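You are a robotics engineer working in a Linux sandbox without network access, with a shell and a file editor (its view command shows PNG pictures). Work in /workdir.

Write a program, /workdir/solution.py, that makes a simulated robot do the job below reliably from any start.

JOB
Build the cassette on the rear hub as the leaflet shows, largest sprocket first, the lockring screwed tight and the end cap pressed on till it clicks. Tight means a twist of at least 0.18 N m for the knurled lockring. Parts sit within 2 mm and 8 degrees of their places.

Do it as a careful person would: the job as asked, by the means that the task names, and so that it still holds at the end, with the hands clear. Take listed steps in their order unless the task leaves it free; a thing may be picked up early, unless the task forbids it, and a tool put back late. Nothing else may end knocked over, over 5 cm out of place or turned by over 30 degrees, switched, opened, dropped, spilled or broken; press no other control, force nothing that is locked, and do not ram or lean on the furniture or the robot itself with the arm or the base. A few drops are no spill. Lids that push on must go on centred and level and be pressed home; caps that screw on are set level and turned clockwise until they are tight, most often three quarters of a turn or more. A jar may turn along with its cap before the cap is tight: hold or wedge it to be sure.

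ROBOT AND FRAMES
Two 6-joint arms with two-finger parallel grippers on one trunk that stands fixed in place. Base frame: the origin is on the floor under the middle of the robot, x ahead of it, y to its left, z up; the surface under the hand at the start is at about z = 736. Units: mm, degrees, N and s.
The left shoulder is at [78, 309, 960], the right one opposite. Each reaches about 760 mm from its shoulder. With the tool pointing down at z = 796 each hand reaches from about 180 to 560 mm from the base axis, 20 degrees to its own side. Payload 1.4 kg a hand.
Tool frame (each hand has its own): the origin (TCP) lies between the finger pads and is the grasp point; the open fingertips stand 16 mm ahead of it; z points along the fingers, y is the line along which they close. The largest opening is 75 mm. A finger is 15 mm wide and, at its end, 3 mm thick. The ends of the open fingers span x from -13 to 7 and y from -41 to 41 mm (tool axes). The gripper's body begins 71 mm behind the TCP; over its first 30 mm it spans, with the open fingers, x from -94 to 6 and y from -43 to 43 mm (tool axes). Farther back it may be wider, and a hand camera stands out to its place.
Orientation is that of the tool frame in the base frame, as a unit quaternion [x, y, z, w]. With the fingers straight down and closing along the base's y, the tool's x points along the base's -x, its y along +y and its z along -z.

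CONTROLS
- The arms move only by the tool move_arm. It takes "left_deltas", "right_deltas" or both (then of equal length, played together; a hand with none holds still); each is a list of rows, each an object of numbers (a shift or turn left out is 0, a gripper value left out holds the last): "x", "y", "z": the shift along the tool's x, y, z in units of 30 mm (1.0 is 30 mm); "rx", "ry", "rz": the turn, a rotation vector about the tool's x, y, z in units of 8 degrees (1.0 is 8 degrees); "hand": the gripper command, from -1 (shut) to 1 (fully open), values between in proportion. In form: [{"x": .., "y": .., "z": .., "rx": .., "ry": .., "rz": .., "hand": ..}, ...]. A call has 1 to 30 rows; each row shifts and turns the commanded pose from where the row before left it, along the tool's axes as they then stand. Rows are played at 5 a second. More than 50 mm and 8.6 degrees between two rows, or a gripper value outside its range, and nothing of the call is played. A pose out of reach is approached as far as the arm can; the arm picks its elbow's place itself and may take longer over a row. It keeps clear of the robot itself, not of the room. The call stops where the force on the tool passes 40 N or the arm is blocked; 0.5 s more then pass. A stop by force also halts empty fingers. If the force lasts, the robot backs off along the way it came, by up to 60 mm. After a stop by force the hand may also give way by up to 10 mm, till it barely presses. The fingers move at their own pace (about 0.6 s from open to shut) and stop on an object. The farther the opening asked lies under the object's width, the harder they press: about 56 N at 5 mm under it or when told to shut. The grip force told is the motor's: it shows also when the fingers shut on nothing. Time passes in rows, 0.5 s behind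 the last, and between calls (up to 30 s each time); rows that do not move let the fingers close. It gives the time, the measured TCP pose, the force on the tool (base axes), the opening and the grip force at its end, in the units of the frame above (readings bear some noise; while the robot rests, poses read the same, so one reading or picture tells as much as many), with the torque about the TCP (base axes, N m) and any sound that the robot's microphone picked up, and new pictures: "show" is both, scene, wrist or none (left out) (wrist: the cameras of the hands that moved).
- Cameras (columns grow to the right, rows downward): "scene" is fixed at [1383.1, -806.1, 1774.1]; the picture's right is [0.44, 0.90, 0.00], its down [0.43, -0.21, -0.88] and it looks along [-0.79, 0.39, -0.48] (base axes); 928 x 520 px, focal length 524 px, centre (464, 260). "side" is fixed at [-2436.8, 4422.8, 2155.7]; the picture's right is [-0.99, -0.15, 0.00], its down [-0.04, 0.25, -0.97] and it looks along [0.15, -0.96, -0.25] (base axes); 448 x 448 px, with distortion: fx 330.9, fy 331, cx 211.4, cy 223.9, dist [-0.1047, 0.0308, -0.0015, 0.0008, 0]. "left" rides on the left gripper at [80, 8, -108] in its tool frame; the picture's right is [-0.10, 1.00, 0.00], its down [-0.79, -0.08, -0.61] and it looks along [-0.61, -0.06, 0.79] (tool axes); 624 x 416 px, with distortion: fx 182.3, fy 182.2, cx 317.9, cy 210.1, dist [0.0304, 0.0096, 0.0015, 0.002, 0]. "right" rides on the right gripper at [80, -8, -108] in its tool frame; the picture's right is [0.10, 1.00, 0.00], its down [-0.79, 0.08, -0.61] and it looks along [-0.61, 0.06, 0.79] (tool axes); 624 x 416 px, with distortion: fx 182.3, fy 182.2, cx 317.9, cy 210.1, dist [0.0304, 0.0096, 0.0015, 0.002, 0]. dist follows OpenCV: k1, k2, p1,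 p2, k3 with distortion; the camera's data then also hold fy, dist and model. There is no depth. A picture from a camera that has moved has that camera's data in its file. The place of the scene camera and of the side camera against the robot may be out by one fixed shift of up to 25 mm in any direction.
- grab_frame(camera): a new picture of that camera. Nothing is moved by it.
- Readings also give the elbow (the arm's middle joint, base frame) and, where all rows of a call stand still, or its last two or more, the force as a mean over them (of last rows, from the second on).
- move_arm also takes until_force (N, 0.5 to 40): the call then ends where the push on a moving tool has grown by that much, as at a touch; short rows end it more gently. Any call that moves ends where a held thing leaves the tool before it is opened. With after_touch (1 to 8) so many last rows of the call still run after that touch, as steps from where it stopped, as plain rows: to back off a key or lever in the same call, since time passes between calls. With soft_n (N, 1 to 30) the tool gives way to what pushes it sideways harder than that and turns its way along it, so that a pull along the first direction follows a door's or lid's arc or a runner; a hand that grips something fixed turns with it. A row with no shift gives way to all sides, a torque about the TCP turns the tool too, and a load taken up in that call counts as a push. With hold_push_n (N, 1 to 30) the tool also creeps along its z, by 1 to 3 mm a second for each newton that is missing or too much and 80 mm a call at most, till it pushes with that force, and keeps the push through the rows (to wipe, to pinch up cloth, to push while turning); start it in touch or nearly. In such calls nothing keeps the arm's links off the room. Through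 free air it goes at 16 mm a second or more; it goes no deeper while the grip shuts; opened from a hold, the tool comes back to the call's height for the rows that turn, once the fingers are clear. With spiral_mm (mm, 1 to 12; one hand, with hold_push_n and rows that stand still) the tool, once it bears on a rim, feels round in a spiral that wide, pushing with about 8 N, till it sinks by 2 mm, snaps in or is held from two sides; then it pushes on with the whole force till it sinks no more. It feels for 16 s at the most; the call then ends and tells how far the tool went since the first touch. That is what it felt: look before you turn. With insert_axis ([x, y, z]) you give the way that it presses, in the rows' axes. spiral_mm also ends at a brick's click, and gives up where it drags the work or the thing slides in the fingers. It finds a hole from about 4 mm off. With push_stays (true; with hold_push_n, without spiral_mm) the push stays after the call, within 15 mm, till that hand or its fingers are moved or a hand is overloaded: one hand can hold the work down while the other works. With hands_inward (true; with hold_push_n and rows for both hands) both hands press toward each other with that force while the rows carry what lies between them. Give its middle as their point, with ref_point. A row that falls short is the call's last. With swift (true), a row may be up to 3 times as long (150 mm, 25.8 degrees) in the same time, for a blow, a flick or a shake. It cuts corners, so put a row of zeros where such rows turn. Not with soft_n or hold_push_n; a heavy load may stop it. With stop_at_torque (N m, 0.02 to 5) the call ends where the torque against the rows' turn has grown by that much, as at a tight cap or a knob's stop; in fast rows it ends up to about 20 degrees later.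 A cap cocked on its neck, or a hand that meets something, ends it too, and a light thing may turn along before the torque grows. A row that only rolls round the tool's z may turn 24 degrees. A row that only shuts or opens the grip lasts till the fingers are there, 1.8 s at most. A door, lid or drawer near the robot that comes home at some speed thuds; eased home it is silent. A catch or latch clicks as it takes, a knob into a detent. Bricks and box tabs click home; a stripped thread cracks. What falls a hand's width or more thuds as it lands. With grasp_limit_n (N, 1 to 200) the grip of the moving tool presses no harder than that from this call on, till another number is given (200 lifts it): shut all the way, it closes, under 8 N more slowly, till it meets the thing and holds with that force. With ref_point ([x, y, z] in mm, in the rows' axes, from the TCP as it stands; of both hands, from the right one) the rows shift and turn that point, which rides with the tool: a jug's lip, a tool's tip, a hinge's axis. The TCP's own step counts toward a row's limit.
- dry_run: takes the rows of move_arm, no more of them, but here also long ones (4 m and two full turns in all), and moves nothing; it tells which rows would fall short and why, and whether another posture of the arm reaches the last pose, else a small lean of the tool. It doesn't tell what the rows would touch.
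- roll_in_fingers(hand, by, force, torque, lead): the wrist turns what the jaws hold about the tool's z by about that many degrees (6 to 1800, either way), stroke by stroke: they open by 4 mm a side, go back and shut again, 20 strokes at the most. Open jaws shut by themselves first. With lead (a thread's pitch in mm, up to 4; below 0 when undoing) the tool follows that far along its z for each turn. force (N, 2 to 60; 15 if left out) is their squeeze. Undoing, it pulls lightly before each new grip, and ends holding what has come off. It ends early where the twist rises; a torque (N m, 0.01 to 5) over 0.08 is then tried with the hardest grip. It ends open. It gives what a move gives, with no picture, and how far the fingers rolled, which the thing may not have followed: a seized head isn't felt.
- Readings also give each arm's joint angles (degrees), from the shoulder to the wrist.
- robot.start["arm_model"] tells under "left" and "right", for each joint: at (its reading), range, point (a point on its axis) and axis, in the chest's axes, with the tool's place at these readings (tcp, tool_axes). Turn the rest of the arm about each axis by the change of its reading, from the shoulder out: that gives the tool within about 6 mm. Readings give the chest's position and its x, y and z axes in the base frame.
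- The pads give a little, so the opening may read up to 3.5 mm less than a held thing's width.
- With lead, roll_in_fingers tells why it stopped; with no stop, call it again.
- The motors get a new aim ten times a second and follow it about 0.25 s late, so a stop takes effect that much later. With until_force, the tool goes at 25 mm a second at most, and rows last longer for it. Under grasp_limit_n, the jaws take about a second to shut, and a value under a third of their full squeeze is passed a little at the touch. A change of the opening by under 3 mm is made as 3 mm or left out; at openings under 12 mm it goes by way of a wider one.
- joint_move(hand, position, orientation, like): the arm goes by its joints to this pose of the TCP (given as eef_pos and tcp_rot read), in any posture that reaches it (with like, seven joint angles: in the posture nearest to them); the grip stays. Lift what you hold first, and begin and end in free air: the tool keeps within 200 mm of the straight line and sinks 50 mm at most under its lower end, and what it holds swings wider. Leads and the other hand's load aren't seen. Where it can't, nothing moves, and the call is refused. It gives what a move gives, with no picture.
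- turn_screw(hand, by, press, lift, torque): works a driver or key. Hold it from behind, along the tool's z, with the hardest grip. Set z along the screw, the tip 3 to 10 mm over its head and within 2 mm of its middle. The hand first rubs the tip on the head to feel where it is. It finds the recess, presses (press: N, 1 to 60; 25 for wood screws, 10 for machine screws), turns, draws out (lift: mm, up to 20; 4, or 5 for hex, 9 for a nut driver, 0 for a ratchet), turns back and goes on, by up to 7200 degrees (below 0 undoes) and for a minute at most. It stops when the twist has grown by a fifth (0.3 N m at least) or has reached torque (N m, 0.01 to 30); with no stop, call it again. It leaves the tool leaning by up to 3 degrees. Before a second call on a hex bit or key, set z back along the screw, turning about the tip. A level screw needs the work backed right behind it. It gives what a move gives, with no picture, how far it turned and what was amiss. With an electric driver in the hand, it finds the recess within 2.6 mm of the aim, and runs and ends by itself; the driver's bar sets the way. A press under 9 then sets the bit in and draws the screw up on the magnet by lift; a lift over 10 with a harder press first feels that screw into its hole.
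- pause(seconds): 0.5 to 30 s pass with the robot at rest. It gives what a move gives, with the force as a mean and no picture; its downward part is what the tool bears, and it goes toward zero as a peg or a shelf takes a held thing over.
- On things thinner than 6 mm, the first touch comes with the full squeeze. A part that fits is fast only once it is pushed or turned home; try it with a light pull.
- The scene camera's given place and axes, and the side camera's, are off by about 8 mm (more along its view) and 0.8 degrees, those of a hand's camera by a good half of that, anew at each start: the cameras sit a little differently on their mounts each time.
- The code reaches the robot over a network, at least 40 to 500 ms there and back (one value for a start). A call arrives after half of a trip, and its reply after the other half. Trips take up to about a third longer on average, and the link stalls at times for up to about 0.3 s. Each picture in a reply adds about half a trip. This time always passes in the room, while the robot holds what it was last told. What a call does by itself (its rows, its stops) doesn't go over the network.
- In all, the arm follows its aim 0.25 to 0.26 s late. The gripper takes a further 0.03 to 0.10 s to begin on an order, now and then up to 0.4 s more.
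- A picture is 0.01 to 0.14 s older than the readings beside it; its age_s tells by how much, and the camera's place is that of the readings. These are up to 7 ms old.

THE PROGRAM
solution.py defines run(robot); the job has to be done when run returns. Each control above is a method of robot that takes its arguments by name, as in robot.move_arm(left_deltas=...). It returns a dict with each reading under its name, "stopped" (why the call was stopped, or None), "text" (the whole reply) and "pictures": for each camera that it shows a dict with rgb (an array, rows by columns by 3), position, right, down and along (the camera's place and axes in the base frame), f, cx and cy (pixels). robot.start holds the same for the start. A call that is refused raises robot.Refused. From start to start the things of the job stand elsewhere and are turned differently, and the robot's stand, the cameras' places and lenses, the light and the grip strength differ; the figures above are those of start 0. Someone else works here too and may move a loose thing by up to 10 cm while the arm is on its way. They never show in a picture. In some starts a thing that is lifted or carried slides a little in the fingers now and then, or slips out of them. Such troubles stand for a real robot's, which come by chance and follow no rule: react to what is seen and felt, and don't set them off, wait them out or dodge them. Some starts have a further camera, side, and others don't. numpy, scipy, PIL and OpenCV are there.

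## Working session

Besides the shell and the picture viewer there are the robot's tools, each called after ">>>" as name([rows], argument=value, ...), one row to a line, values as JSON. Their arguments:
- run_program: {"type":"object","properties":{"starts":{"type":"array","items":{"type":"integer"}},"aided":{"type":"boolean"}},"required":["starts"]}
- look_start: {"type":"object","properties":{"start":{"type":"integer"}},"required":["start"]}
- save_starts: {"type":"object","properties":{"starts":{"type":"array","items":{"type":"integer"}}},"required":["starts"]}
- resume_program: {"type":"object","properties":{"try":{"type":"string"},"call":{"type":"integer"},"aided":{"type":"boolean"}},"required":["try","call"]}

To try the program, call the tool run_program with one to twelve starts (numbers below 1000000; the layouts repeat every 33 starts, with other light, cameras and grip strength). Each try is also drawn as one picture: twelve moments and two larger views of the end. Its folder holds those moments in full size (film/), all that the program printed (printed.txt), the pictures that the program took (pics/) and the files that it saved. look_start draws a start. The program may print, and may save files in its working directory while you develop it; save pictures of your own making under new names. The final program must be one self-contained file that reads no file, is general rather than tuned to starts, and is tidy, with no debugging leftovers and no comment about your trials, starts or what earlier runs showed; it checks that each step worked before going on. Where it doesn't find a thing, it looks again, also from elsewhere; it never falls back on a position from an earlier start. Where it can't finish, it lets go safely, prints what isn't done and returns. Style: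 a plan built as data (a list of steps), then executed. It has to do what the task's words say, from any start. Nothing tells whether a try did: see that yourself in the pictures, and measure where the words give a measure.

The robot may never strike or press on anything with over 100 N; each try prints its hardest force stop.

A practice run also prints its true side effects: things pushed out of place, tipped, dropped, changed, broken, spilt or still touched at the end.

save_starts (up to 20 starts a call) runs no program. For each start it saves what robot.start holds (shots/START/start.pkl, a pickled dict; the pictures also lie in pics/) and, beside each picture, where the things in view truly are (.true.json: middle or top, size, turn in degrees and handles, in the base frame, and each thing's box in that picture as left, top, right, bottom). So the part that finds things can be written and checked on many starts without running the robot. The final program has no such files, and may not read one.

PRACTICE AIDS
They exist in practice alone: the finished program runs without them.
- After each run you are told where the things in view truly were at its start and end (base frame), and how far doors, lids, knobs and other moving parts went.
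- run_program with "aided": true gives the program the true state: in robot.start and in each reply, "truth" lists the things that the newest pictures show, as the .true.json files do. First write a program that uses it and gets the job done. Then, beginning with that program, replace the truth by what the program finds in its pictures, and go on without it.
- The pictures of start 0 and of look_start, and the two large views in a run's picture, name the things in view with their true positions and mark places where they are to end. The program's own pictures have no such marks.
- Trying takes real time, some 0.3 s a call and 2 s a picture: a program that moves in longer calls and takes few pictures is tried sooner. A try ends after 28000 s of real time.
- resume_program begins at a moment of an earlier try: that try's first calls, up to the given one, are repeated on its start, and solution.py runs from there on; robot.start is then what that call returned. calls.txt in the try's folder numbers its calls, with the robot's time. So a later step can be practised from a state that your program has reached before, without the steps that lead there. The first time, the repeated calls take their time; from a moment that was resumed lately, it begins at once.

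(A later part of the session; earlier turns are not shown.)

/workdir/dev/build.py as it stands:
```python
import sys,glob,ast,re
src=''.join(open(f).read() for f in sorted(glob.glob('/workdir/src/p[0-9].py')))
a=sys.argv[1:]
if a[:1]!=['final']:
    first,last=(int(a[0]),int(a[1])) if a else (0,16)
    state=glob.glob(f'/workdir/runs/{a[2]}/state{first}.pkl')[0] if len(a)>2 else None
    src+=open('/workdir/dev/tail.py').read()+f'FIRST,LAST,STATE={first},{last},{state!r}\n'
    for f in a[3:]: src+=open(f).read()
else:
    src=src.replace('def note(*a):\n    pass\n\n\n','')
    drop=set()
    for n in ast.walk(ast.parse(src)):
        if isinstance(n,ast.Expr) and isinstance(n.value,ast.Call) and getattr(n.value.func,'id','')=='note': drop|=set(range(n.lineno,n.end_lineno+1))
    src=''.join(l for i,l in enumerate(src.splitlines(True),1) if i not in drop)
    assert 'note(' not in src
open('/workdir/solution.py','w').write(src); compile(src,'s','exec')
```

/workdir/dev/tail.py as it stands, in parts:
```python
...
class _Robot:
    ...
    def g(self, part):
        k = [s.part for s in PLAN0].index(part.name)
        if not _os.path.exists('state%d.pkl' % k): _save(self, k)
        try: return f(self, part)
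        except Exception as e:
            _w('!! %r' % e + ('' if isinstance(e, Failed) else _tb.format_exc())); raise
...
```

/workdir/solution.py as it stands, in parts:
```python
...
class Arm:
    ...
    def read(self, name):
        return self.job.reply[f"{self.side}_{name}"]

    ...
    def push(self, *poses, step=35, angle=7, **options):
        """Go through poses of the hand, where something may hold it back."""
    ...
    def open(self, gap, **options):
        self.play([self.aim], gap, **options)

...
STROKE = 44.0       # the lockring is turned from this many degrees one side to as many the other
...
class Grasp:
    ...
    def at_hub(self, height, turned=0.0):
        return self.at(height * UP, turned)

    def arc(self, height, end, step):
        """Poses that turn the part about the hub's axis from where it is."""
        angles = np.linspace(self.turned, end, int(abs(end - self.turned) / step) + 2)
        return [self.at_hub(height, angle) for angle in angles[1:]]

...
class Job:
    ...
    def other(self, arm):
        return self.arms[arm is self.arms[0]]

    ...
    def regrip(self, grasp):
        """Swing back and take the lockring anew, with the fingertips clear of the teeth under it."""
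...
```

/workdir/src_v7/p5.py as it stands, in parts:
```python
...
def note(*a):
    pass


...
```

>>> run_program(starts=[331,342,348,349,350,352,355,356,357,359,361,362])

```text
start 331: the program ran to its end; ended at 815 s after 724 calls; force stops 0; side effects: none; picture: runs/045_start331/film.png
truly, at the start (base frame, mm): thick spacer middle [464.0, -163.0, 770.0], turned -96.0 degrees; seventeen tooth sprocket middle [612.0, 310.0, 769.0], turned -65.0 degrees; thin spacer middle [377.0, -74.0, 769.0], turned -96.0 degrees; sixteen tooth sprocket middle [421.0, 328.0, 769.0], turned -88.0 degrees; thin spacer middle [370.0, -154.0, 769.0], turned -96.0 degrees; fifteen tooth sprocket middle [508.0, 230.0, 769.0], turned -111.0 degrees; thin spacer middle [362.0, -234.0, 769.0], turned -96.0 degrees; fourteen tooth sprocket middle [404.0, 149.0, 769.0], turned -134.0 degrees; thin spacer middle [456.0, -243.0, 769.0], turned -96.0 degrees; thirteen tooth sprocket middle [595.0, 131.0, 769.0], turned -157.0 degrees; thin spacer middle [551.0, -252.0, 769.0], turned -96.0 degrees; twelve tooth sprocket middle [517.0, 319.0, 769.0], turned -180.0 degrees; eleven tooth sprocket middle [412.0, 239.0, 769.0], turned 157.0 degrees; knurled lockring middle [472.0, -83.0, 770.0], turned -6.0 degrees; axle end cap middle [566.0, -92.0, 771.0], turned -6.0 degrees; freehub stand middle [493.0, 30.0, 837.0], turned -96.0 degrees
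truly, at the end (base frame, mm): seventeen tooth sprocket middle [493.0, 30.0, 869.0], turned -96.0 degrees; sixteen tooth sprocket middle [493.0, 30.0, 874.0], turned -96.0 degrees; thin spacer middle [493.0, 30.0, 896.0], turned -84.0 degrees; fifteen tooth sprocket middle [493.0, 30.0, 879.0], turned -155.0 degrees; fourteen tooth sprocket middle [493.0, 30.0, 884.0], turned -156.0 degrees; thin spacer middle [493.0, 30.0, 891.0], turned -64.0 degrees; thirteen tooth sprocket middle [493.0, 30.0, 889.0], turned -156.0 degrees; twelve tooth sprocket middle [493.0, 30.0, 894.0], turned 143.0 degrees; eleven tooth sprocket middle [493.0, 30.0, 899.0], turned 142.0 degrees; knurled lockring middle [493.0, 30.0, 901.0], turned -28.0 degrees; axle end cap middle [493.0, 30.0, 916.0], turned 6.0 degrees; freehub stand middle [493.0, 30.0, 837.0], turned -96.0 degrees; cassette kit board middle [483.0, 31.0, 768.0], turned -96.0 degrees; folded blue t-shirt middle [621.0, -452.0, 796.0], turned -95.0 degrees; folded blue t-shirt middle [623.0, -451.0, 775.0], turned -94.0 degrees; folded blue t-shirt middle [625.0, -459.0, 754.0], turned -97.0 degrees
The lockring took a twist of 0.38 N m.
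The cassette is built, the lockring is tight and the end cap has clicked on.

start 342: the program ran to its end; ended at 1228 s after 910 calls; force stops 0; side effects: none; picture: runs/045_start342/film.png
truly, at the start (base frame, mm): thick spacer middle [444.0, -43.0, 763.0], turned -85.0 degrees; seventeen tooth sprocket middle [501.0, 450.0, 762.0], turned -54.0 degrees; thin spacer middle [342.0, 28.0, 762.0], turned -85.0 degrees; sixteen tooth sprocket middle [310.0, 432.0, 762.0], turned -77.0 degrees; thin spacer middle [349.0, -51.0, 762.0], turned -85.0 degrees; fifteen tooth sprocket middle [414.0, 351.0, 762.0], turned -100.0 degrees; thin spacer middle [357.0, -131.0, 762.0], turned -85.0 degrees; fourteen tooth sprocket middle [326.0, 253.0, 762.0], turned -123.0 degrees; thin spacer middle [451.0, -122.0, 762.0], turned -85.0 degrees; thirteen tooth sprocket middle [518.0, 270.0, 762.0], turned -146.0 degrees; thin spacer middle [546.0, -114.0, 762.0], turned -85.0 degrees; twelve tooth sprocket middle [406.0, 441.0, 762.0], turned -169.0 degrees; thin spacer middle [538.0, -34.0, 762.0], turned -85.0 degrees; eleven tooth sprocket middle [318.0, 343.0, 762.0], turned 168.0 degrees; knurled lockring middle [437.0, 37.0, 763.0], turned 5.0 degrees; axle end cap middle [531.0, 46.0, 763.0], turned 5.0 degrees
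truly, at the end (base frame, mm): thick spacer middle [436.0, 153.0, 859.0], turned -71.0 degrees; seventeen tooth sprocket middle [436.0, 153.0, 862.0], turned -85.0 degrees; sixteen tooth sprocket middle [436.0, 153.0, 867.0], turned -145.0 degrees; thin spacer middle [437.0, 152.0, 888.0], turned -94.0 degrees; fifteen tooth sprocket middle [436.0, 153.0, 872.0], turned -85.0 degrees; thin spacer middle [436.0, 153.0, 869.0], turned -61.0 degrees; fourteen tooth sprocket middle [436.0, 152.0, 876.0], turned -145.0 degrees; thin spacer middle [436.0, 153.0, 884.0], turned -62.0 degrees; thirteen tooth sprocket middle [436.0, 152.0, 881.0], turned -145.0 degrees; thin spacer middle [436.0, 152.0, 874.0], turned -51.0 degrees; twelve tooth sprocket middle [436.0, 152.0, 886.0], turned 154.0 degrees; thin spacer middle [436.0, 153.0, 879.0], turned -62.0 degrees; eleven tooth sprocket middle [436.0, 152.0, 891.0], turned 153.0 degrees; knurled lockring middle [436.0, 152.0, 894.0], turned -8.0 degrees; axle end cap middle [436.0, 152.0, 909.0], turned 18.0 degrees; freehub stand middle [436.0, 152.0, 830.0], turned -85.0 degrees
sprocket 15, attempt 1: stopped in row 5 (left hand): the held thing left the tool; the commanded pose is now the measured one
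thin spacer 6, attempt 1: the thin spacer 6 has swung in the fingers
The lockring took a twist of 0.47 N m.
The cassette is built, the lockring is tight and the end cap has clicked on.

start 348: the program ran to its end; ended at 805 s after 749 calls; force stops 0; side effects: none; picture: runs/045_start348/film.png
truly, at the start (base frame, mm): thick spacer middle [409.0, -158.0, 766.0], turned -96.0 degrees; seventeen tooth sprocket middle [561.0, 314.0, 765.0], turned -65.0 degrees; thin spacer middle [323.0, -69.0, 766.0], turned -96.0 degrees; sixteen tooth sprocket middle [370.0, 334.0, 765.0], turned -88.0 degrees; thin spacer middle [315.0, -148.0, 766.0], turned -96.0 degrees; fifteen tooth sprocket middle [456.0, 234.0, 765.0], turned -111.0 degrees; thin spacer middle [306.0, -228.0, 766.0], turned -96.0 degrees; fourteen tooth sprocket middle [351.0, 155.0, 765.0], turned -134.0 degrees; thin spacer middle [401.0, -238.0, 766.0], turned -96.0 degrees; thirteen tooth sprocket middle [542.0, 135.0, 765.0], turned -157.0 degrees; thin spacer middle [495.0, -247.0, 766.0], turned -96.0 degrees; twelve tooth sprocket middle [465.0, 324.0, 765.0], turned -180.0 degrees; thin spacer middle [504.0, -168.0, 766.0], turned -96.0 degrees; eleven tooth sprocket middle [361.0, 244.0, 765.0], turned 157.0 degrees; knurled lockring middle [417.0, -78.0, 767.0], turned -6.0 degrees; axle end cap middle [512.0, -88.0, 767.0], turned -6.0 degrees
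truly, at the end (base frame, mm): seventeen tooth sprocket middle [439.0, 35.0, 865.0], turned -96.0 degrees; sixteen tooth sprocket middle [439.0, 35.0, 870.0], turned -156.0 degrees; thin spacer middle [439.0, 35.0, 893.0], turned -89.0 degrees; fifteen tooth sprocket middle [439.0, 35.0, 875.0], turned -156.0 degrees; fourteen tooth sprocket middle [439.0, 35.0, 880.0], turned -156.0 degrees; thin spacer middle [439.0, 35.0, 888.0], turned -69.0 degrees; thirteen tooth sprocket middle [439.0, 35.0, 885.0], turned -156.0 degrees; twelve tooth sprocket middle [439.0, 35.0, 890.0], turned 143.0 degrees; thin spacer middle [439.0, 35.0, 883.0], turned -69.0 degrees; eleven tooth sprocket middle [439.0, 35.0, 895.0], turned 142.0 degrees; knurled lockring middle [439.0, 35.0, 898.0], turned -31.0 degrees; axle end cap middle [439.0, 35.0, 913.0], turned 12.0 degrees; freehub stand middle [439.0, 35.0, 833.0], turned -96.0 degrees; cassette kit board middle [429.0, 36.0, 764.0], turned -96.0 degrees; folded blue t-shirt middle [564.0, -448.0, 792.0], turned -96.0 degrees; folded blue t-shirt middle [565.0, -448.0, 771.0], turned -95.0 degrees
The lockring took a twist of 0.34 N m.
The cassette is built, the lockring is tight and the end cap has clicked on.

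start 349: the program ran to its end; ended at 813 s after 744 calls; force stops 0; side effects: none; picture: runs/045_start349/film.png
truly, at the start (base frame, mm): thick spacer middle [470.0, -166.0, 766.0], turned -87.0 degrees; seventeen tooth sprocket middle [549.0, 324.0, 764.0], turned -56.0 degrees; thin spacer middle [371.0, -90.0, 765.0], turned -87.0 degrees; sixteen tooth sprocket middle [357.0, 315.0, 764.0], turned -79.0 degrees; thin spacer middle [375.0, -170.0, 765.0], turned -87.0 degrees; fifteen tooth sprocket middle [457.0, 229.0, 764.0], turned -102.0 degrees; thin spacer middle [378.0, -250.0, 765.0], turned -87.0 degrees; fourteen tooth sprocket middle [365.0, 135.0, 764.0], turned -125.0 degrees; thin spacer middle [473.0, -246.0, 765.0], turned -87.0 degrees; thirteen tooth sprocket middle [557.0, 144.0, 764.0], turned -148.0 degrees; thin spacer middle [568.0, -241.0, 765.0], turned -87.0 degrees; twelve tooth sprocket middle [453.0, 319.0, 764.0], turned -171.0 degrees; thin spacer middle [564.0, -161.0, 765.0], turned -87.0 degrees; eleven tooth sprocket middle [361.0, 225.0, 764.0], turned 166.0 degrees; knurled lockring middle [466.0, -86.0, 766.0], turned 3.0 degrees; axle end cap middle [561.0, -81.0, 766.0], turned 3.0 degrees
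truly, at the end (base frame, mm): seventeen tooth sprocket middle [471.0, 29.0, 865.0], turned -87.0 degrees; sixteen tooth sprocket middle [470.0, 29.0, 870.0], turned -88.0 degrees; thin spacer middle [471.0, 29.0, 892.0], turned -74.0 degrees; fifteen tooth sprocket middle [470.0, 29.0, 875.0], turned -148.0 degrees; fourteen tooth sprocket middle [470.0, 29.0, 880.0], turned -148.0 degrees; thin spacer middle [470.0, 29.0, 887.0], turned -53.0 degrees; thirteen tooth sprocket middle [471.0, 29.0, 885.0], turned -148.0 degrees; twelve tooth sprocket middle [471.0, 30.0, 890.0], turned 151.0 degrees; eleven tooth sprocket middle [471.0, 29.0, 894.0], turned 150.0 degrees; knurled lockring middle [471.0, 29.0, 897.0], turned -23.0 degrees; axle end cap middle [471.0, 29.0, 912.0], turned 17.0 degrees; freehub stand middle [471.0, 29.0, 833.0], turned -87.0 degrees; cassette kit board middle [461.0, 29.0, 763.0], turned -87.0 degrees; blue t-shirt middle [629.0, 535.0, 771.0], its own corners (two of the hem, then the upper outer ends) [[552.0, 525.0, 741.0], [624.0, 538.0, 741.0], [685.0, 437.0, 741.0], [572.0, 608.0, 741.0]], the middle of its top edge [715.0, 516.0, 745.0], 20% lying open; folded blue t-shirt middle [666.0, -429.0, 791.0], turned -87.0 degrees; folded blue t-shirt middle [668.0, -428.0, 770.0], turned -86.0 degrees
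The lockring took a twist of 0.37 N m.
The cassette is built, the lockring is tight and the end cap has clicked on.

start 350: the program ran to its end; ended at 734 s after 742 calls; force stops 0; side effects: none; picture: runs/045_start350/film.png
truly, at the start (base frame, mm): thick spacer middle [468.0, -167.0, 772.0], turned -86.0 degrees; seventeen tooth sprocket middle [533.0, 324.0, 770.0], turned -55.0 degrees; thin spacer middle [367.0, -94.0, 771.0], turned -86.0 degrees; sixteen tooth sprocket middle [341.0, 310.0, 770.0], turned -78.0 degrees; thin spacer middle [373.0, -174.0, 771.0], turned -86.0 degrees; fifteen tooth sprocket middle [444.0, 228.0, 770.0], turned -101.0 degrees; thin spacer middle [379.0, -254.0, 771.0], turned -86.0 degrees; fourteen tooth sprocket middle [355.0, 131.0, 770.0], turned -124.0 degrees; thin spacer middle [474.0, -247.0, 771.0], turned -86.0 degrees; thirteen tooth sprocket middle [546.0, 145.0, 770.0], turned -147.0 degrees; thin spacer middle [568.0, -239.0, 771.0], turned -86.0 degrees; twelve tooth sprocket middle [437.0, 317.0, 770.0], turned -170.0 degrees; thin spacer middle [562.0, -160.0, 771.0], turned -86.0 degrees; eleven tooth sprocket middle [348.0, 220.0, 770.0], turned 167.0 degrees; knurled lockring middle [462.0, -87.0, 772.0], turned 4.0 degrees; axle end cap middle [556.0, -80.0, 772.0], turned 4.0 degrees
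truly, at the end (base frame, mm): seventeen tooth sprocket middle [463.0, 28.0, 871.0], turned -85.0 degrees; sixteen tooth sprocket middle [463.0, 28.0, 876.0], turned -146.0 degrees; thin spacer middle [463.0, 28.0, 898.0], turned -72.0 degrees; fifteen tooth sprocket middle [463.0, 28.0, 881.0], turned -146.0 degrees; fourteen tooth sprocket middle [463.0, 28.0, 886.0], turned -146.0 degrees; thin spacer middle [463.0, 28.0, 893.0], turned -52.0 degrees; thirteen tooth sprocket middle [463.0, 28.0, 891.0], turned -146.0 degrees; twelve tooth sprocket middle [463.0, 28.0, 896.0], turned 153.0 degrees; thin spacer middle [463.0, 28.0, 888.0], turned -61.0 degrees; eleven tooth sprocket middle [463.0, 28.0, 900.0], turned 152.0 degrees; knurled lockring middle [463.0, 28.0, 903.0], turned -20.0 degrees; axle end cap middle [463.0, 28.0, 918.0], turned 19.0 degrees; freehub stand middle [463.0, 28.0, 839.0], turned -86.0 degrees; cassette kit board middle [453.0, 28.0, 769.0], turned -86.0 degrees; folded blue t-shirt middle [672.0, -425.0, 797.0], turned -86.0 degrees; folded blue t-shirt middle [673.0, -424.0, 776.0], turned -84.0 degrees
The lockring took a twist of 0.41 N m.
The cassette is built, the lockring is tight and the end cap has clicked on.

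start 352: the program ran to its end; ended at 917 s after 732 calls; force stops 0; side effects: none; picture: runs/045_start352/film.png
truly, at the start (base frame, mm): thick spacer middle [447.0, -144.0, 764.0], turned -84.0 degrees; seventeen tooth sprocket middle [499.0, 349.0, 762.0], turned -53.0 degrees; thin spacer middle [344.0, -74.0, 763.0], turned -84.0 degrees; sixteen tooth sprocket middle [308.0, 330.0, 762.0], turned -76.0 degrees; thin spacer middle [352.0, -153.0, 763.0], turned -84.0 degrees; fifteen tooth sprocket middle [413.0, 250.0, 762.0], turned -99.0 degrees; thin spacer middle [360.0, -233.0, 763.0], turned -84.0 degrees; fourteen tooth sprocket middle [327.0, 151.0, 762.0], turned -122.0 degrees; thin spacer middle [455.0, -223.0, 763.0], turned -84.0 degrees; thirteen tooth sprocket middle [518.0, 170.0, 762.0], turned -145.0 degrees; thin spacer middle [550.0, -214.0, 763.0], turned -84.0 degrees; twelve tooth sprocket middle [404.0, 340.0, 762.0], turned -168.0 degrees; thin spacer middle [541.0, -134.0, 763.0], turned -84.0 degrees; eleven tooth sprocket middle [318.0, 240.0, 762.0], turned 169.0 degrees; knurled lockring middle [439.0, -64.0, 764.0], turned 6.0 degrees; axle end cap middle [533.0, -54.0, 764.0], turned 6.0 degrees
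truly, at the end (base frame, mm): seventeen tooth sprocket middle [437.0, 51.0, 863.0], turned -84.0 degrees; sixteen tooth sprocket middle [437.0, 52.0, 868.0], turned -144.0 degrees; thin spacer middle [437.0, 51.0, 890.0], turned -69.0 degrees; fifteen tooth sprocket middle [437.0, 51.0, 873.0], turned -144.0 degrees; fourteen tooth sprocket middle [437.0, 51.0, 878.0], turned -144.0 degrees; thin spacer middle [437.0, 52.0, 885.0], turned -59.0 degrees; thirteen tooth sprocket middle [437.0, 51.0, 883.0], turned -145.0 degrees; twelve tooth sprocket middle [437.0, 51.0, 888.0], turned 154.0 degrees; thin spacer middle [437.0, 52.0, 880.0], turned -58.0 degrees; eleven tooth sprocket middle [437.0, 51.0, 892.0], turned 154.0 degrees; knurled lockring middle [437.0, 51.0, 895.0], turned -20.0 degrees; axle end cap middle [437.0, 51.0, 910.0], turned 21.0 degrees; freehub stand middle [437.0, 51.0, 831.0], turned -84.0 degrees; cassette kit board middle [427.0, 50.0, 761.0], turned -84.0 degrees; folded blue t-shirt middle [658.0, -396.0, 789.0], turned -84.0 degrees; folded blue t-shirt middle [659.0, -395.0, 768.0], turned -83.0 degrees
The lockring took a twist of 0.42 N m.
The cassette is built, the lockring is tight and the end cap has clicked on.

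start 355: the program ran to its end; ended at 756 s after 736 calls; force stops 0; side effects: none; picture: runs/045_start355/film.png
truly, at the start (base frame, mm): thick spacer middle [474.0, -190.0, 758.0], turned -93.0 degrees; seventeen tooth sprocket middle [598.0, 290.0, 756.0], turned -62.0 degrees; thin spacer middle [382.0, -105.0, 757.0], turned -93.0 degrees; sixteen tooth sprocket middle [406.0, 299.0, 756.0], turned -85.0 degrees; thin spacer middle [379.0, -185.0, 757.0], turned -93.0 degrees; fifteen tooth sprocket middle [498.0, 205.0, 756.0], turned -108.0 degrees; thin spacer middle [375.0, -265.0, 757.0], turned -93.0 degrees; fourteen tooth sprocket middle [398.0, 119.0, 756.0], turned -131.0 degrees; thin spacer middle [470.0, -269.0, 757.0], turned -93.0 degrees; thirteen tooth sprocket middle [590.0, 110.0, 756.0], turned -154.0 degrees; thin spacer middle [565.0, -274.0, 757.0], turned -93.0 degrees; twelve tooth sprocket middle [502.0, 295.0, 756.0], turned -177.0 degrees; thin spacer middle [569.0, -194.0, 757.0], turned -93.0 degrees; eleven tooth sprocket middle [402.0, 209.0, 756.0], turned 160.0 degrees; knurled lockring middle [477.0, -110.0, 758.0], turned -3.0 degrees; axle end cap middle [572.0, -114.0, 758.0], turned -3.0 degrees
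truly, at the end (base frame, mm): seventeen tooth sprocket middle [493.0, 5.0, 857.0], turned -94.0 degrees; sixteen tooth sprocket middle [493.0, 5.0, 862.0], turned -93.0 degrees; thin spacer middle [493.0, 4.0, 883.0], turned -78.0 degrees; fifteen tooth sprocket middle [493.0, 5.0, 866.0], turned -153.0 degrees; fourteen tooth sprocket middle [493.0, 5.0, 871.0], turned -153.0 degrees; thin spacer middle [493.0, 5.0, 878.0], turned -66.0 degrees; thirteen tooth sprocket middle [493.0, 5.0, 876.0], turned -154.0 degrees; twelve tooth sprocket middle [493.0, 5.0, 881.0], turned 146.0 degrees; eleven tooth sprocket middle [493.0, 5.0, 886.0], turned 145.0 degrees; knurled lockring middle [493.0, 5.0, 889.0], turned -17.0 degrees; axle end cap middle [493.0, 5.0, 904.0], turned 15.0 degrees; freehub stand middle [493.0, 5.0, 825.0], turned -93.0 degrees; cassette kit board middle [483.0, 5.0, 755.0], turned -93.0 degrees; folded blue t-shirt middle [645.0, -470.0, 783.0], turned -93.0 degrees; folded blue t-shirt middle [646.0, -470.0, 762.0], turned -91.0 degrees; folded blue t-shirt middle [650.0, -477.0, 741.0], turned -94.0 degrees
The lockring took a twist of 0.45 N m.
The cassette is built, the lockring is tight and the end cap has clicked on.

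start 356: the program ran to its end; ended at 947 s after 725 calls; force stops 0; side effects: none; picture: runs/045_start356/film.png
truly, at the start (base frame, mm): thick spacer middle [400.0, -112.0, 768.0], turned -85.0 degrees; seventeen tooth sprocket middle [462.0, 379.0, 767.0], turned -54.0 degrees; thin spacer middle [299.0, -40.0, 767.0], turned -85.0 degrees; sixteen tooth sprocket middle [271.0, 364.0, 767.0], turned -77.0 degrees; thin spacer middle [305.0, -120.0, 767.0], turned -85.0 degrees; fifteen tooth sprocket middle [374.0, 282.0, 767.0], turned -100.0 degrees; thin spacer middle [312.0, -200.0, 767.0], turned -85.0 degrees; fourteen tooth sprocket middle [286.0, 184.0, 767.0], turned -123.0 degrees; thin spacer middle [406.0, -192.0, 767.0], turned -85.0 degrees; thirteen tooth sprocket middle [477.0, 200.0, 767.0], turned -146.0 degrees; thin spacer middle [501.0, -185.0, 767.0], turned -85.0 degrees; twelve tooth sprocket middle [367.0, 371.0, 767.0], turned -169.0 degrees; thin spacer middle [495.0, -105.0, 767.0], turned -85.0 degrees; eleven tooth sprocket middle [278.0, 274.0, 767.0], turned 168.0 degrees; knurled lockring middle [393.0, -33.0, 768.0], turned 5.0 degrees; axle end cap middle [488.0, -25.0, 768.0], turned 5.0 degrees
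truly, at the end (base frame, mm): seventeen tooth sprocket middle [394.0, 82.0, 867.0], turned -86.0 degrees; sixteen tooth sprocket middle [394.0, 83.0, 872.0], turned -145.0 degrees; thin spacer middle [394.0, 83.0, 893.0], turned -73.0 degrees; fifteen tooth sprocket middle [394.0, 82.0, 876.0], turned -145.0 degrees; fourteen tooth sprocket middle [394.0, 82.0, 881.0], turned -86.0 degrees; thin spacer middle [394.0, 83.0, 888.0], turned -52.0 degrees; thirteen tooth sprocket middle [394.0, 82.0, 886.0], turned -146.0 degrees; twelve tooth sprocket middle [394.0, 82.0, 891.0], turned 153.0 degrees; thin spacer middle [394.0, 83.0, 884.0], turned -62.0 degrees; eleven tooth sprocket middle [394.0, 82.0, 896.0], turned 93.0 degrees; knurled lockring middle [394.0, 82.0, 899.0], turned -9.0 degrees; axle end cap middle [394.0, 82.0, 914.0], turned 18.0 degrees; freehub stand middle [394.0, 82.0, 835.0], turned -85.0 degrees; cassette kit board middle [384.0, 82.0, 765.0], turned -85.0 degrees; blue t-shirt middle [536.0, 594.0, 773.0], its own corners (two of the hem, then the upper outer ends) [[459.0, 580.0, 743.0], [530.0, 596.0, 743.0], [595.0, 497.0, 743.0], [476.0, 665.0, 743.0]], the middle of its top edge [622.0, 577.0, 747.0], 20% lying open; folded blue t-shirt middle [605.0, -369.0, 794.0], turned -85.0 degrees
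The lockring took a twist of 0.61 N m.
The cassette is built, the lockring is tight and the end cap has clicked on.

start 357: the program ran to its end; ended at 863 s after 713 calls; force stops 0; side effects: none; picture: runs/045_start357/film.png
truly, at the start (base frame, mm): thick spacer middle [394.0, -148.0, 764.0], turned -87.0 degrees; seventeen tooth sprocket middle [472.0, 341.0, 763.0], turned -56.0 degrees; thin spacer middle [295.0, -73.0, 764.0], turned -87.0 degrees; sixteen tooth sprocket middle [280.0, 332.0, 763.0], turned -79.0 degrees; thin spacer middle [299.0, -153.0, 764.0], turned -87.0 degrees; fifteen tooth sprocket middle [381.0, 247.0, 763.0], turned -102.0 degrees; thin spacer middle [303.0, -233.0, 764.0], turned -87.0 degrees; fourteen tooth sprocket middle [289.0, 152.0, 763.0], turned -125.0 degrees; thin spacer middle [398.0, -228.0, 764.0], turned -87.0 degrees; thirteen tooth sprocket middle [481.0, 162.0, 763.0], turned -148.0 degrees; thin spacer middle [493.0, -223.0, 764.0], turned -87.0 degrees; twelve tooth sprocket middle [376.0, 336.0, 763.0], turned -171.0 degrees; thin spacer middle [489.0, -143.0, 764.0], turned -87.0 degrees; eleven tooth sprocket middle [285.0, 242.0, 763.0], turned 166.0 degrees; knurled lockring middle [390.0, -68.0, 765.0], turned 3.0 degrees; axle end cap middle [485.0, -64.0, 765.0], turned 3.0 degrees
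truly, at the end (base frame, mm): seventeen tooth sprocket middle [394.0, 47.0, 864.0], turned -88.0 degrees; sixteen tooth sprocket middle [395.0, 47.0, 869.0], turned -147.0 degrees; thin spacer middle [395.0, 47.0, 891.0], turned -76.0 degrees; fifteen tooth sprocket middle [395.0, 47.0, 873.0], turned -147.0 degrees; fourteen tooth sprocket middle [394.0, 47.0, 878.0], turned -87.0 degrees; thin spacer middle [395.0, 47.0, 886.0], turned -55.0 degrees; thirteen tooth sprocket middle [395.0, 47.0, 883.0], turned -148.0 degrees; twelve tooth sprocket middle [395.0, 47.0, 888.0], turned 151.0 degrees; thin spacer middle [394.0, 47.0, 881.0], turned -64.0 degrees; eleven tooth sprocket middle [395.0, 47.0, 893.0], turned 151.0 degrees; knurled lockring middle [395.0, 47.0, 896.0], turned -19.0 degrees; axle end cap middle [395.0, 47.0, 911.0], turned 16.0 degrees; freehub stand middle [395.0, 47.0, 832.0], turned -87.0 degrees; cassette kit board middle [385.0, 46.0, 762.0], turned -87.0 degrees; folded blue t-shirt middle [592.0, -411.0, 790.0], turned -87.0 degrees; folded blue t-shirt middle [593.0, -410.0, 769.0], turned -86.0 degrees
The lockring took a twist of 0.36 N m.
The cassette is built, the lockring is tight and the end cap has clicked on.

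start 359: the program ran to its end; ended at 973 s after 816 calls; force stops 0; side effects: none; picture: runs/045_start359/film.png
truly, at the start (base frame, mm): thick spacer middle [454.0, -127.0, 768.0], turned -93.0 degrees; seventeen tooth sprocket middle [583.0, 351.0, 767.0], turned -62.0 degrees; thin spacer middle [364.0, -42.0, 767.0], turned -93.0 degrees; sixteen tooth sprocket middle [391.0, 362.0, 767.0], turned -85.0 degrees; thin spacer middle [359.0, -122.0, 767.0], turned -93.0 degrees; fifteen tooth sprocket middle [482.0, 267.0, 767.0], turned -108.0 degrees; thin spacer middle [355.0, -202.0, 767.0], turned -93.0 degrees; fourteen tooth sprocket middle [381.0, 182.0, 767.0], turned -131.0 degrees; thin spacer middle [450.0, -207.0, 767.0], turned -93.0 degrees; thirteen tooth sprocket middle [573.0, 172.0, 767.0], turned -154.0 degrees; thin spacer middle [545.0, -212.0, 767.0], turned -93.0 degrees; twelve tooth sprocket middle [487.0, 357.0, 767.0], turned -177.0 degrees; thin spacer middle [549.0, -133.0, 767.0], turned -93.0 degrees; eleven tooth sprocket middle [386.0, 272.0, 767.0], turned 160.0 degrees; knurled lockring middle [459.0, -47.0, 768.0], turned -3.0 degrees; axle end cap middle [554.0, -53.0, 769.0], turned -3.0 degrees
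truly, at the end (base frame, mm): thick spacer middle [475.0, 67.0, 864.0], turned -79.0 degrees; seventeen tooth sprocket middle [475.0, 67.0, 867.0], turned -93.0 degrees; thin spacer middle [475.0, 67.0, 870.0], turned -117.0 degrees; sixteen tooth sprocket middle [475.0, 67.0, 872.0], turned -153.0 degrees; thin spacer middle [475.0, 67.0, 894.0], turned -81.0 degrees; fifteen tooth sprocket middle [475.0, 67.0, 877.0], turned -153.0 degrees; thin spacer middle [475.0, 67.0, 875.0], turned -69.0 degrees; fourteen tooth sprocket middle [475.0, 67.0, 882.0], turned -153.0 degrees; thin spacer middle [475.0, 67.0, 890.0], turned -70.0 degrees; thirteen tooth sprocket middle [475.0, 67.0, 887.0], turned -153.0 degrees; thin spacer middle [475.0, 67.0, 880.0], turned -59.0 degrees; twelve tooth sprocket middle [475.0, 67.0, 892.0], turned 145.0 degrees; thin spacer middle [475.0, 67.0, 885.0], turned -70.0 degrees; eleven tooth sprocket middle [475.0, 67.0, 897.0], turned 145.0 degrees; knurled lockring middle [475.0, 67.0, 899.0], turned -27.0 degrees; axle end cap middle [475.0, 67.0, 914.0], turned 10.0 degrees
thin spacer 1, attempt 1: the thin spacer 1 has swung in the fingers
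The lockring took a twist of 0.44 N m.
The cassette is built, the lockring is tight and the end cap has clicked on.

start 361: the program ran to its end; ended at 878 s after 754 calls; force stops 0; side effects: none; picture: runs/045_start361/film.png
truly, at the start (base frame, mm): thick spacer middle [453.0, -141.0, 770.0], turned -94.0 degrees; seventeen tooth sprocket middle [587.0, 336.0, 769.0], turned -63.0 degrees; thin spacer middle [363.0, -55.0, 769.0], turned -94.0 degrees; sixteen tooth sprocket middle [396.0, 349.0, 769.0], turned -86.0 degrees; thin spacer middle [358.0, -135.0, 769.0], turned -94.0 degrees; fifteen tooth sprocket middle [486.0, 253.0, 769.0], turned -109.0 degrees; thin spacer middle [353.0, -214.0, 769.0], turned -94.0 degrees; fourteen tooth sprocket middle [384.0, 169.0, 769.0], turned -132.0 degrees; thin spacer middle [447.0, -221.0, 769.0], turned -94.0 degrees; thirteen tooth sprocket middle [575.0, 156.0, 769.0], turned -155.0 degrees; thin spacer middle [542.0, -227.0, 769.0], turned -94.0 degrees; twelve tooth sprocket middle [492.0, 342.0, 769.0], turned -178.0 degrees; thin spacer middle [548.0, -147.0, 769.0], turned -94.0 degrees; eleven tooth sprocket middle [390.0, 259.0, 769.0], turned 159.0 degrees; knurled lockring middle [458.0, -61.0, 770.0], turned -4.0 degrees; axle end cap middle [553.0, -68.0, 771.0], turned -4.0 degrees
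truly, at the end (base frame, mm): thick spacer middle [476.0, 53.0, 866.0], turned -80.0 degrees; seventeen tooth sprocket middle [476.0, 53.0, 869.0], turned -94.0 degrees; sixteen tooth sprocket middle [476.0, 53.0, 874.0], turned -154.0 degrees; thin spacer middle [476.0, 53.0, 896.0], turned -81.0 degrees; fifteen tooth sprocket middle [476.0, 53.0, 879.0], turned -154.0 degrees; thin spacer middle [476.0, 53.0, 877.0], turned -70.0 degrees; fourteen tooth sprocket middle [476.0, 53.0, 884.0], turned -154.0 degrees; thin spacer middle [476.0, 53.0, 892.0], turned -70.0 degrees; thirteen tooth sprocket middle [476.0, 53.0, 889.0], turned -153.0 degrees; thin spacer middle [476.0, 52.0, 882.0], turned -59.0 degrees; twelve tooth sprocket middle [476.0, 53.0, 894.0], turned 145.0 degrees; thin spacer middle [476.0, 53.0, 887.0], turned -70.0 degrees; eleven tooth sprocket middle [476.0, 53.0, 899.0], turned 144.0 degrees; knurled lockring middle [476.0, 53.0, 901.0], turned -29.0 degrees; axle end cap middle [476.0, 53.0, 916.0], turned 9.0 degrees; freehub stand middle [476.0, 53.0, 837.0], turned -94.0 degrees
The lockring took a twist of 0.46 N m.
The cassette is built, the lockring is tight and the end cap has clicked on.

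start 362: the program ran to its end; ended at 977 s after 823 calls; force stops 0; side effects: none; picture: runs/045_start362/film.png
truly, at the start (base frame, mm): thick spacer middle [466.0, -218.0, 766.0], turned -90.0 degrees; seventeen tooth sprocket middle [568.0, 267.0, 765.0], turned -59.0 degrees; thin spacer middle [371.0, -138.0, 765.0], turned -90.0 degrees; sixteen tooth sprocket middle [376.0, 267.0, 765.0], turned -82.0 degrees; thin spacer middle [371.0, -218.0, 765.0], turned -90.0 degrees; fifteen tooth sprocket middle [472.0, 177.0, 765.0], turned -105.0 degrees; thin spacer middle [371.0, -298.0, 765.0], turned -90.0 degrees; fourteen tooth sprocket middle [376.0, 87.0, 765.0], turned -128.0 degrees; thin spacer middle [466.0, -298.0, 765.0], turned -90.0 degrees; thirteen tooth sprocket middle [568.0, 87.0, 765.0], turned -151.0 degrees; thin spacer middle [561.0, -298.0, 765.0], turned -90.0 degrees; twelve tooth sprocket middle [472.0, 267.0, 765.0], turned -174.0 degrees; thin spacer middle [561.0, -218.0, 765.0], turned -90.0 degrees; eleven tooth sprocket middle [376.0, 177.0, 765.0], turned 163.0 degrees; knurled lockring middle [466.0, -138.0, 766.0], turned 0.0 degrees; axle end cap middle [561.0, -138.0, 767.0], turned 0.0 degrees
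truly, at the end (base frame, mm): seventeen tooth sprocket middle [476.0, -23.0, 865.0], turned -90.0 degrees; sixteen tooth sprocket middle [476.0, -23.0, 870.0], turned -90.0 degrees; thin spacer middle [476.0, -24.0, 892.0], turned -76.0 degrees; fifteen tooth sprocket middle [477.0, -23.0, 875.0], turned -150.0 degrees; fourteen tooth sprocket middle [476.0, -23.0, 880.0], turned -150.0 degrees; thin spacer middle [477.0, -23.0, 888.0], turned -55.0 degrees; thirteen tooth sprocket middle [477.0, -23.0, 885.0], turned -151.0 degrees; twelve tooth sprocket middle [476.0, -23.0, 890.0], turned 149.0 degrees; thin spacer middle [477.0, -23.0, 883.0], turned -65.0 degrees; eleven tooth sprocket middle [476.0, -23.0, 895.0], turned 148.0 degrees; knurled lockring middle [476.0, -23.0, 897.0], turned -25.0 degrees; axle end cap middle [476.0, -23.0, 912.0], turned 17.0 degrees; freehub stand middle [476.0, -23.0, 833.0], turned -90.0 degrees; cassette kit board middle [466.0, -23.0, 764.0], turned -90.0 degrees; folded blue t-shirt middle [650.0, -491.0, 792.0], turned -90.0 degrees; folded blue t-shirt middle [651.0, -490.0, 771.0], turned -89.0 degrees
The lockring took a twist of 0.39 N m.
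The cassette is built, the lockring is tight and the end cap has clicked on.
```

```bash
cd /workdir; cmp solution.py final_a.py && echo same; ls runs | tail -13; cat runs/045_start342/printed.txt
```

```text
same
044_start307
045_start331
045_start342
045_start348
045_start349
045_start350
045_start352
045_start355
045_start356
045_start357
045_start359
045_start361
045_start362
sprocket 15, attempt 1: stopped in row 5 (left hand): the held thing left the tool; the commanded pose is now the measured one
thin spacer 6, attempt 1: the thin spacer 6 has swung in the fingers
The lockring took a twist of 0.47 N m.
The cassette is built, the lockring is tight and the end cap has clicked on.
```

View /workdir/runs/045_start342/film.png

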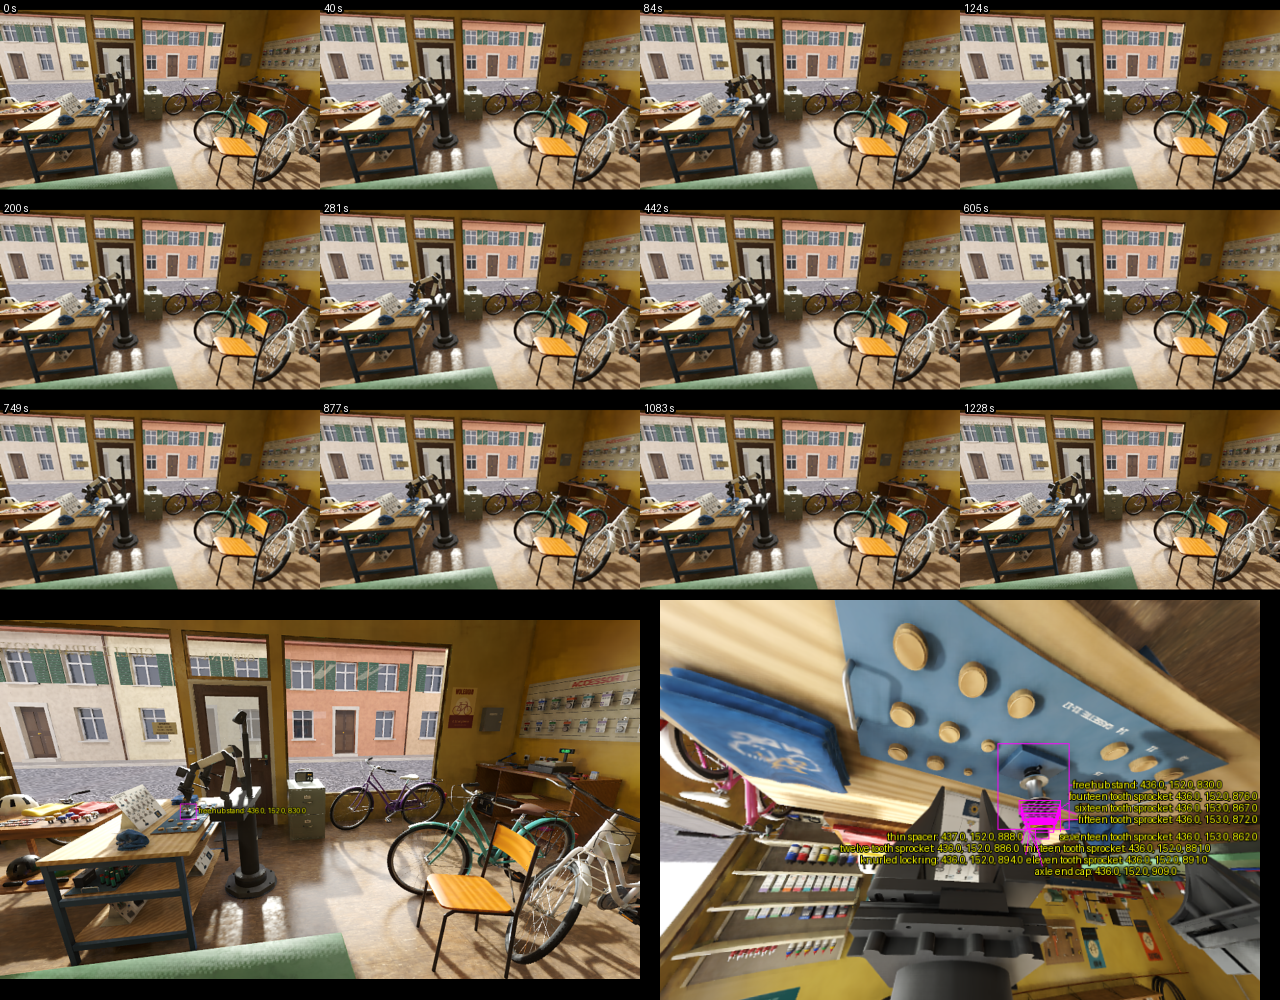

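```bash
cd /workdir/dev; cat > x_back.py <<'EOF'

def _z(job,arm):
    T=job.robot.r.grab_frame(camera=job.other(arm).side);D={t['name'][:4]:t for t in T['truth']}
    z=sum(D[n]['centre'][2]+sum(D[n]['foot_top_z']) for n in ('seve','sixt','fift','four','thir','twel','elev') if n in D)
    return int(D['knur']['yaw']-D['seve']['yaw'])%60,chr(97+int(z)%26)
def _tighten(job,g,drag):
    global STROKE
    arm=g.arm
    def forward(tag,step):
        h=g.height;R=[_z(job,arm)];tw=[0,0];an=[]
        for pose in g.arc(h-1.5,-62,step):
            arm.push(pose);tw.append(arm.read('moment')[2]-drag);an.append(g.turned);R.append(_z(job,arm))
            if np.mean(tw[-2:])>0.4: break
        arm.push(g.at_hub(h+1,g.turned))
        note('R',tag,R[0][0],''.join(r[1] for r in R),R[-1][0],''.join('%d'%np.clip(t*20,0,9) for t in tw[2:]))
        note('P',tag,R[-1][0],tw[2:],an,[r[0] for r in R[1:]])
        return 11<=R[-1][0]<=25
    def back(by,step):
        h=g.height;R=[]
        if step:
            for pose in g.arc(h+1,min(46,g.turned+by),step): arm.push(pose);R.append(_z(job,arm))
            note('R back',R[0][0],''.join(r[1] for r in R),R[-1][0])
        else: arm.push(*g.arc(h+1,min(46,g.turned+by),5))
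    if forward('A',3): return True
    back(36,0)
    if forward('B',3): return True
    back(33,3)
    if forward('C',1.5): return True
    arm.open(g.width+10);STROKE=-44;job.regrip(g);STROKE=44;back(100,0)
    forward('D',3)
    return True
Job.tighten=_tighten
EOF
python build.py 0 15; cat x_back.py >> ../solution.py; python -c "compile(open('/workdir/solution.py').read(),'s','exec')"
```

```text
(no output)
```

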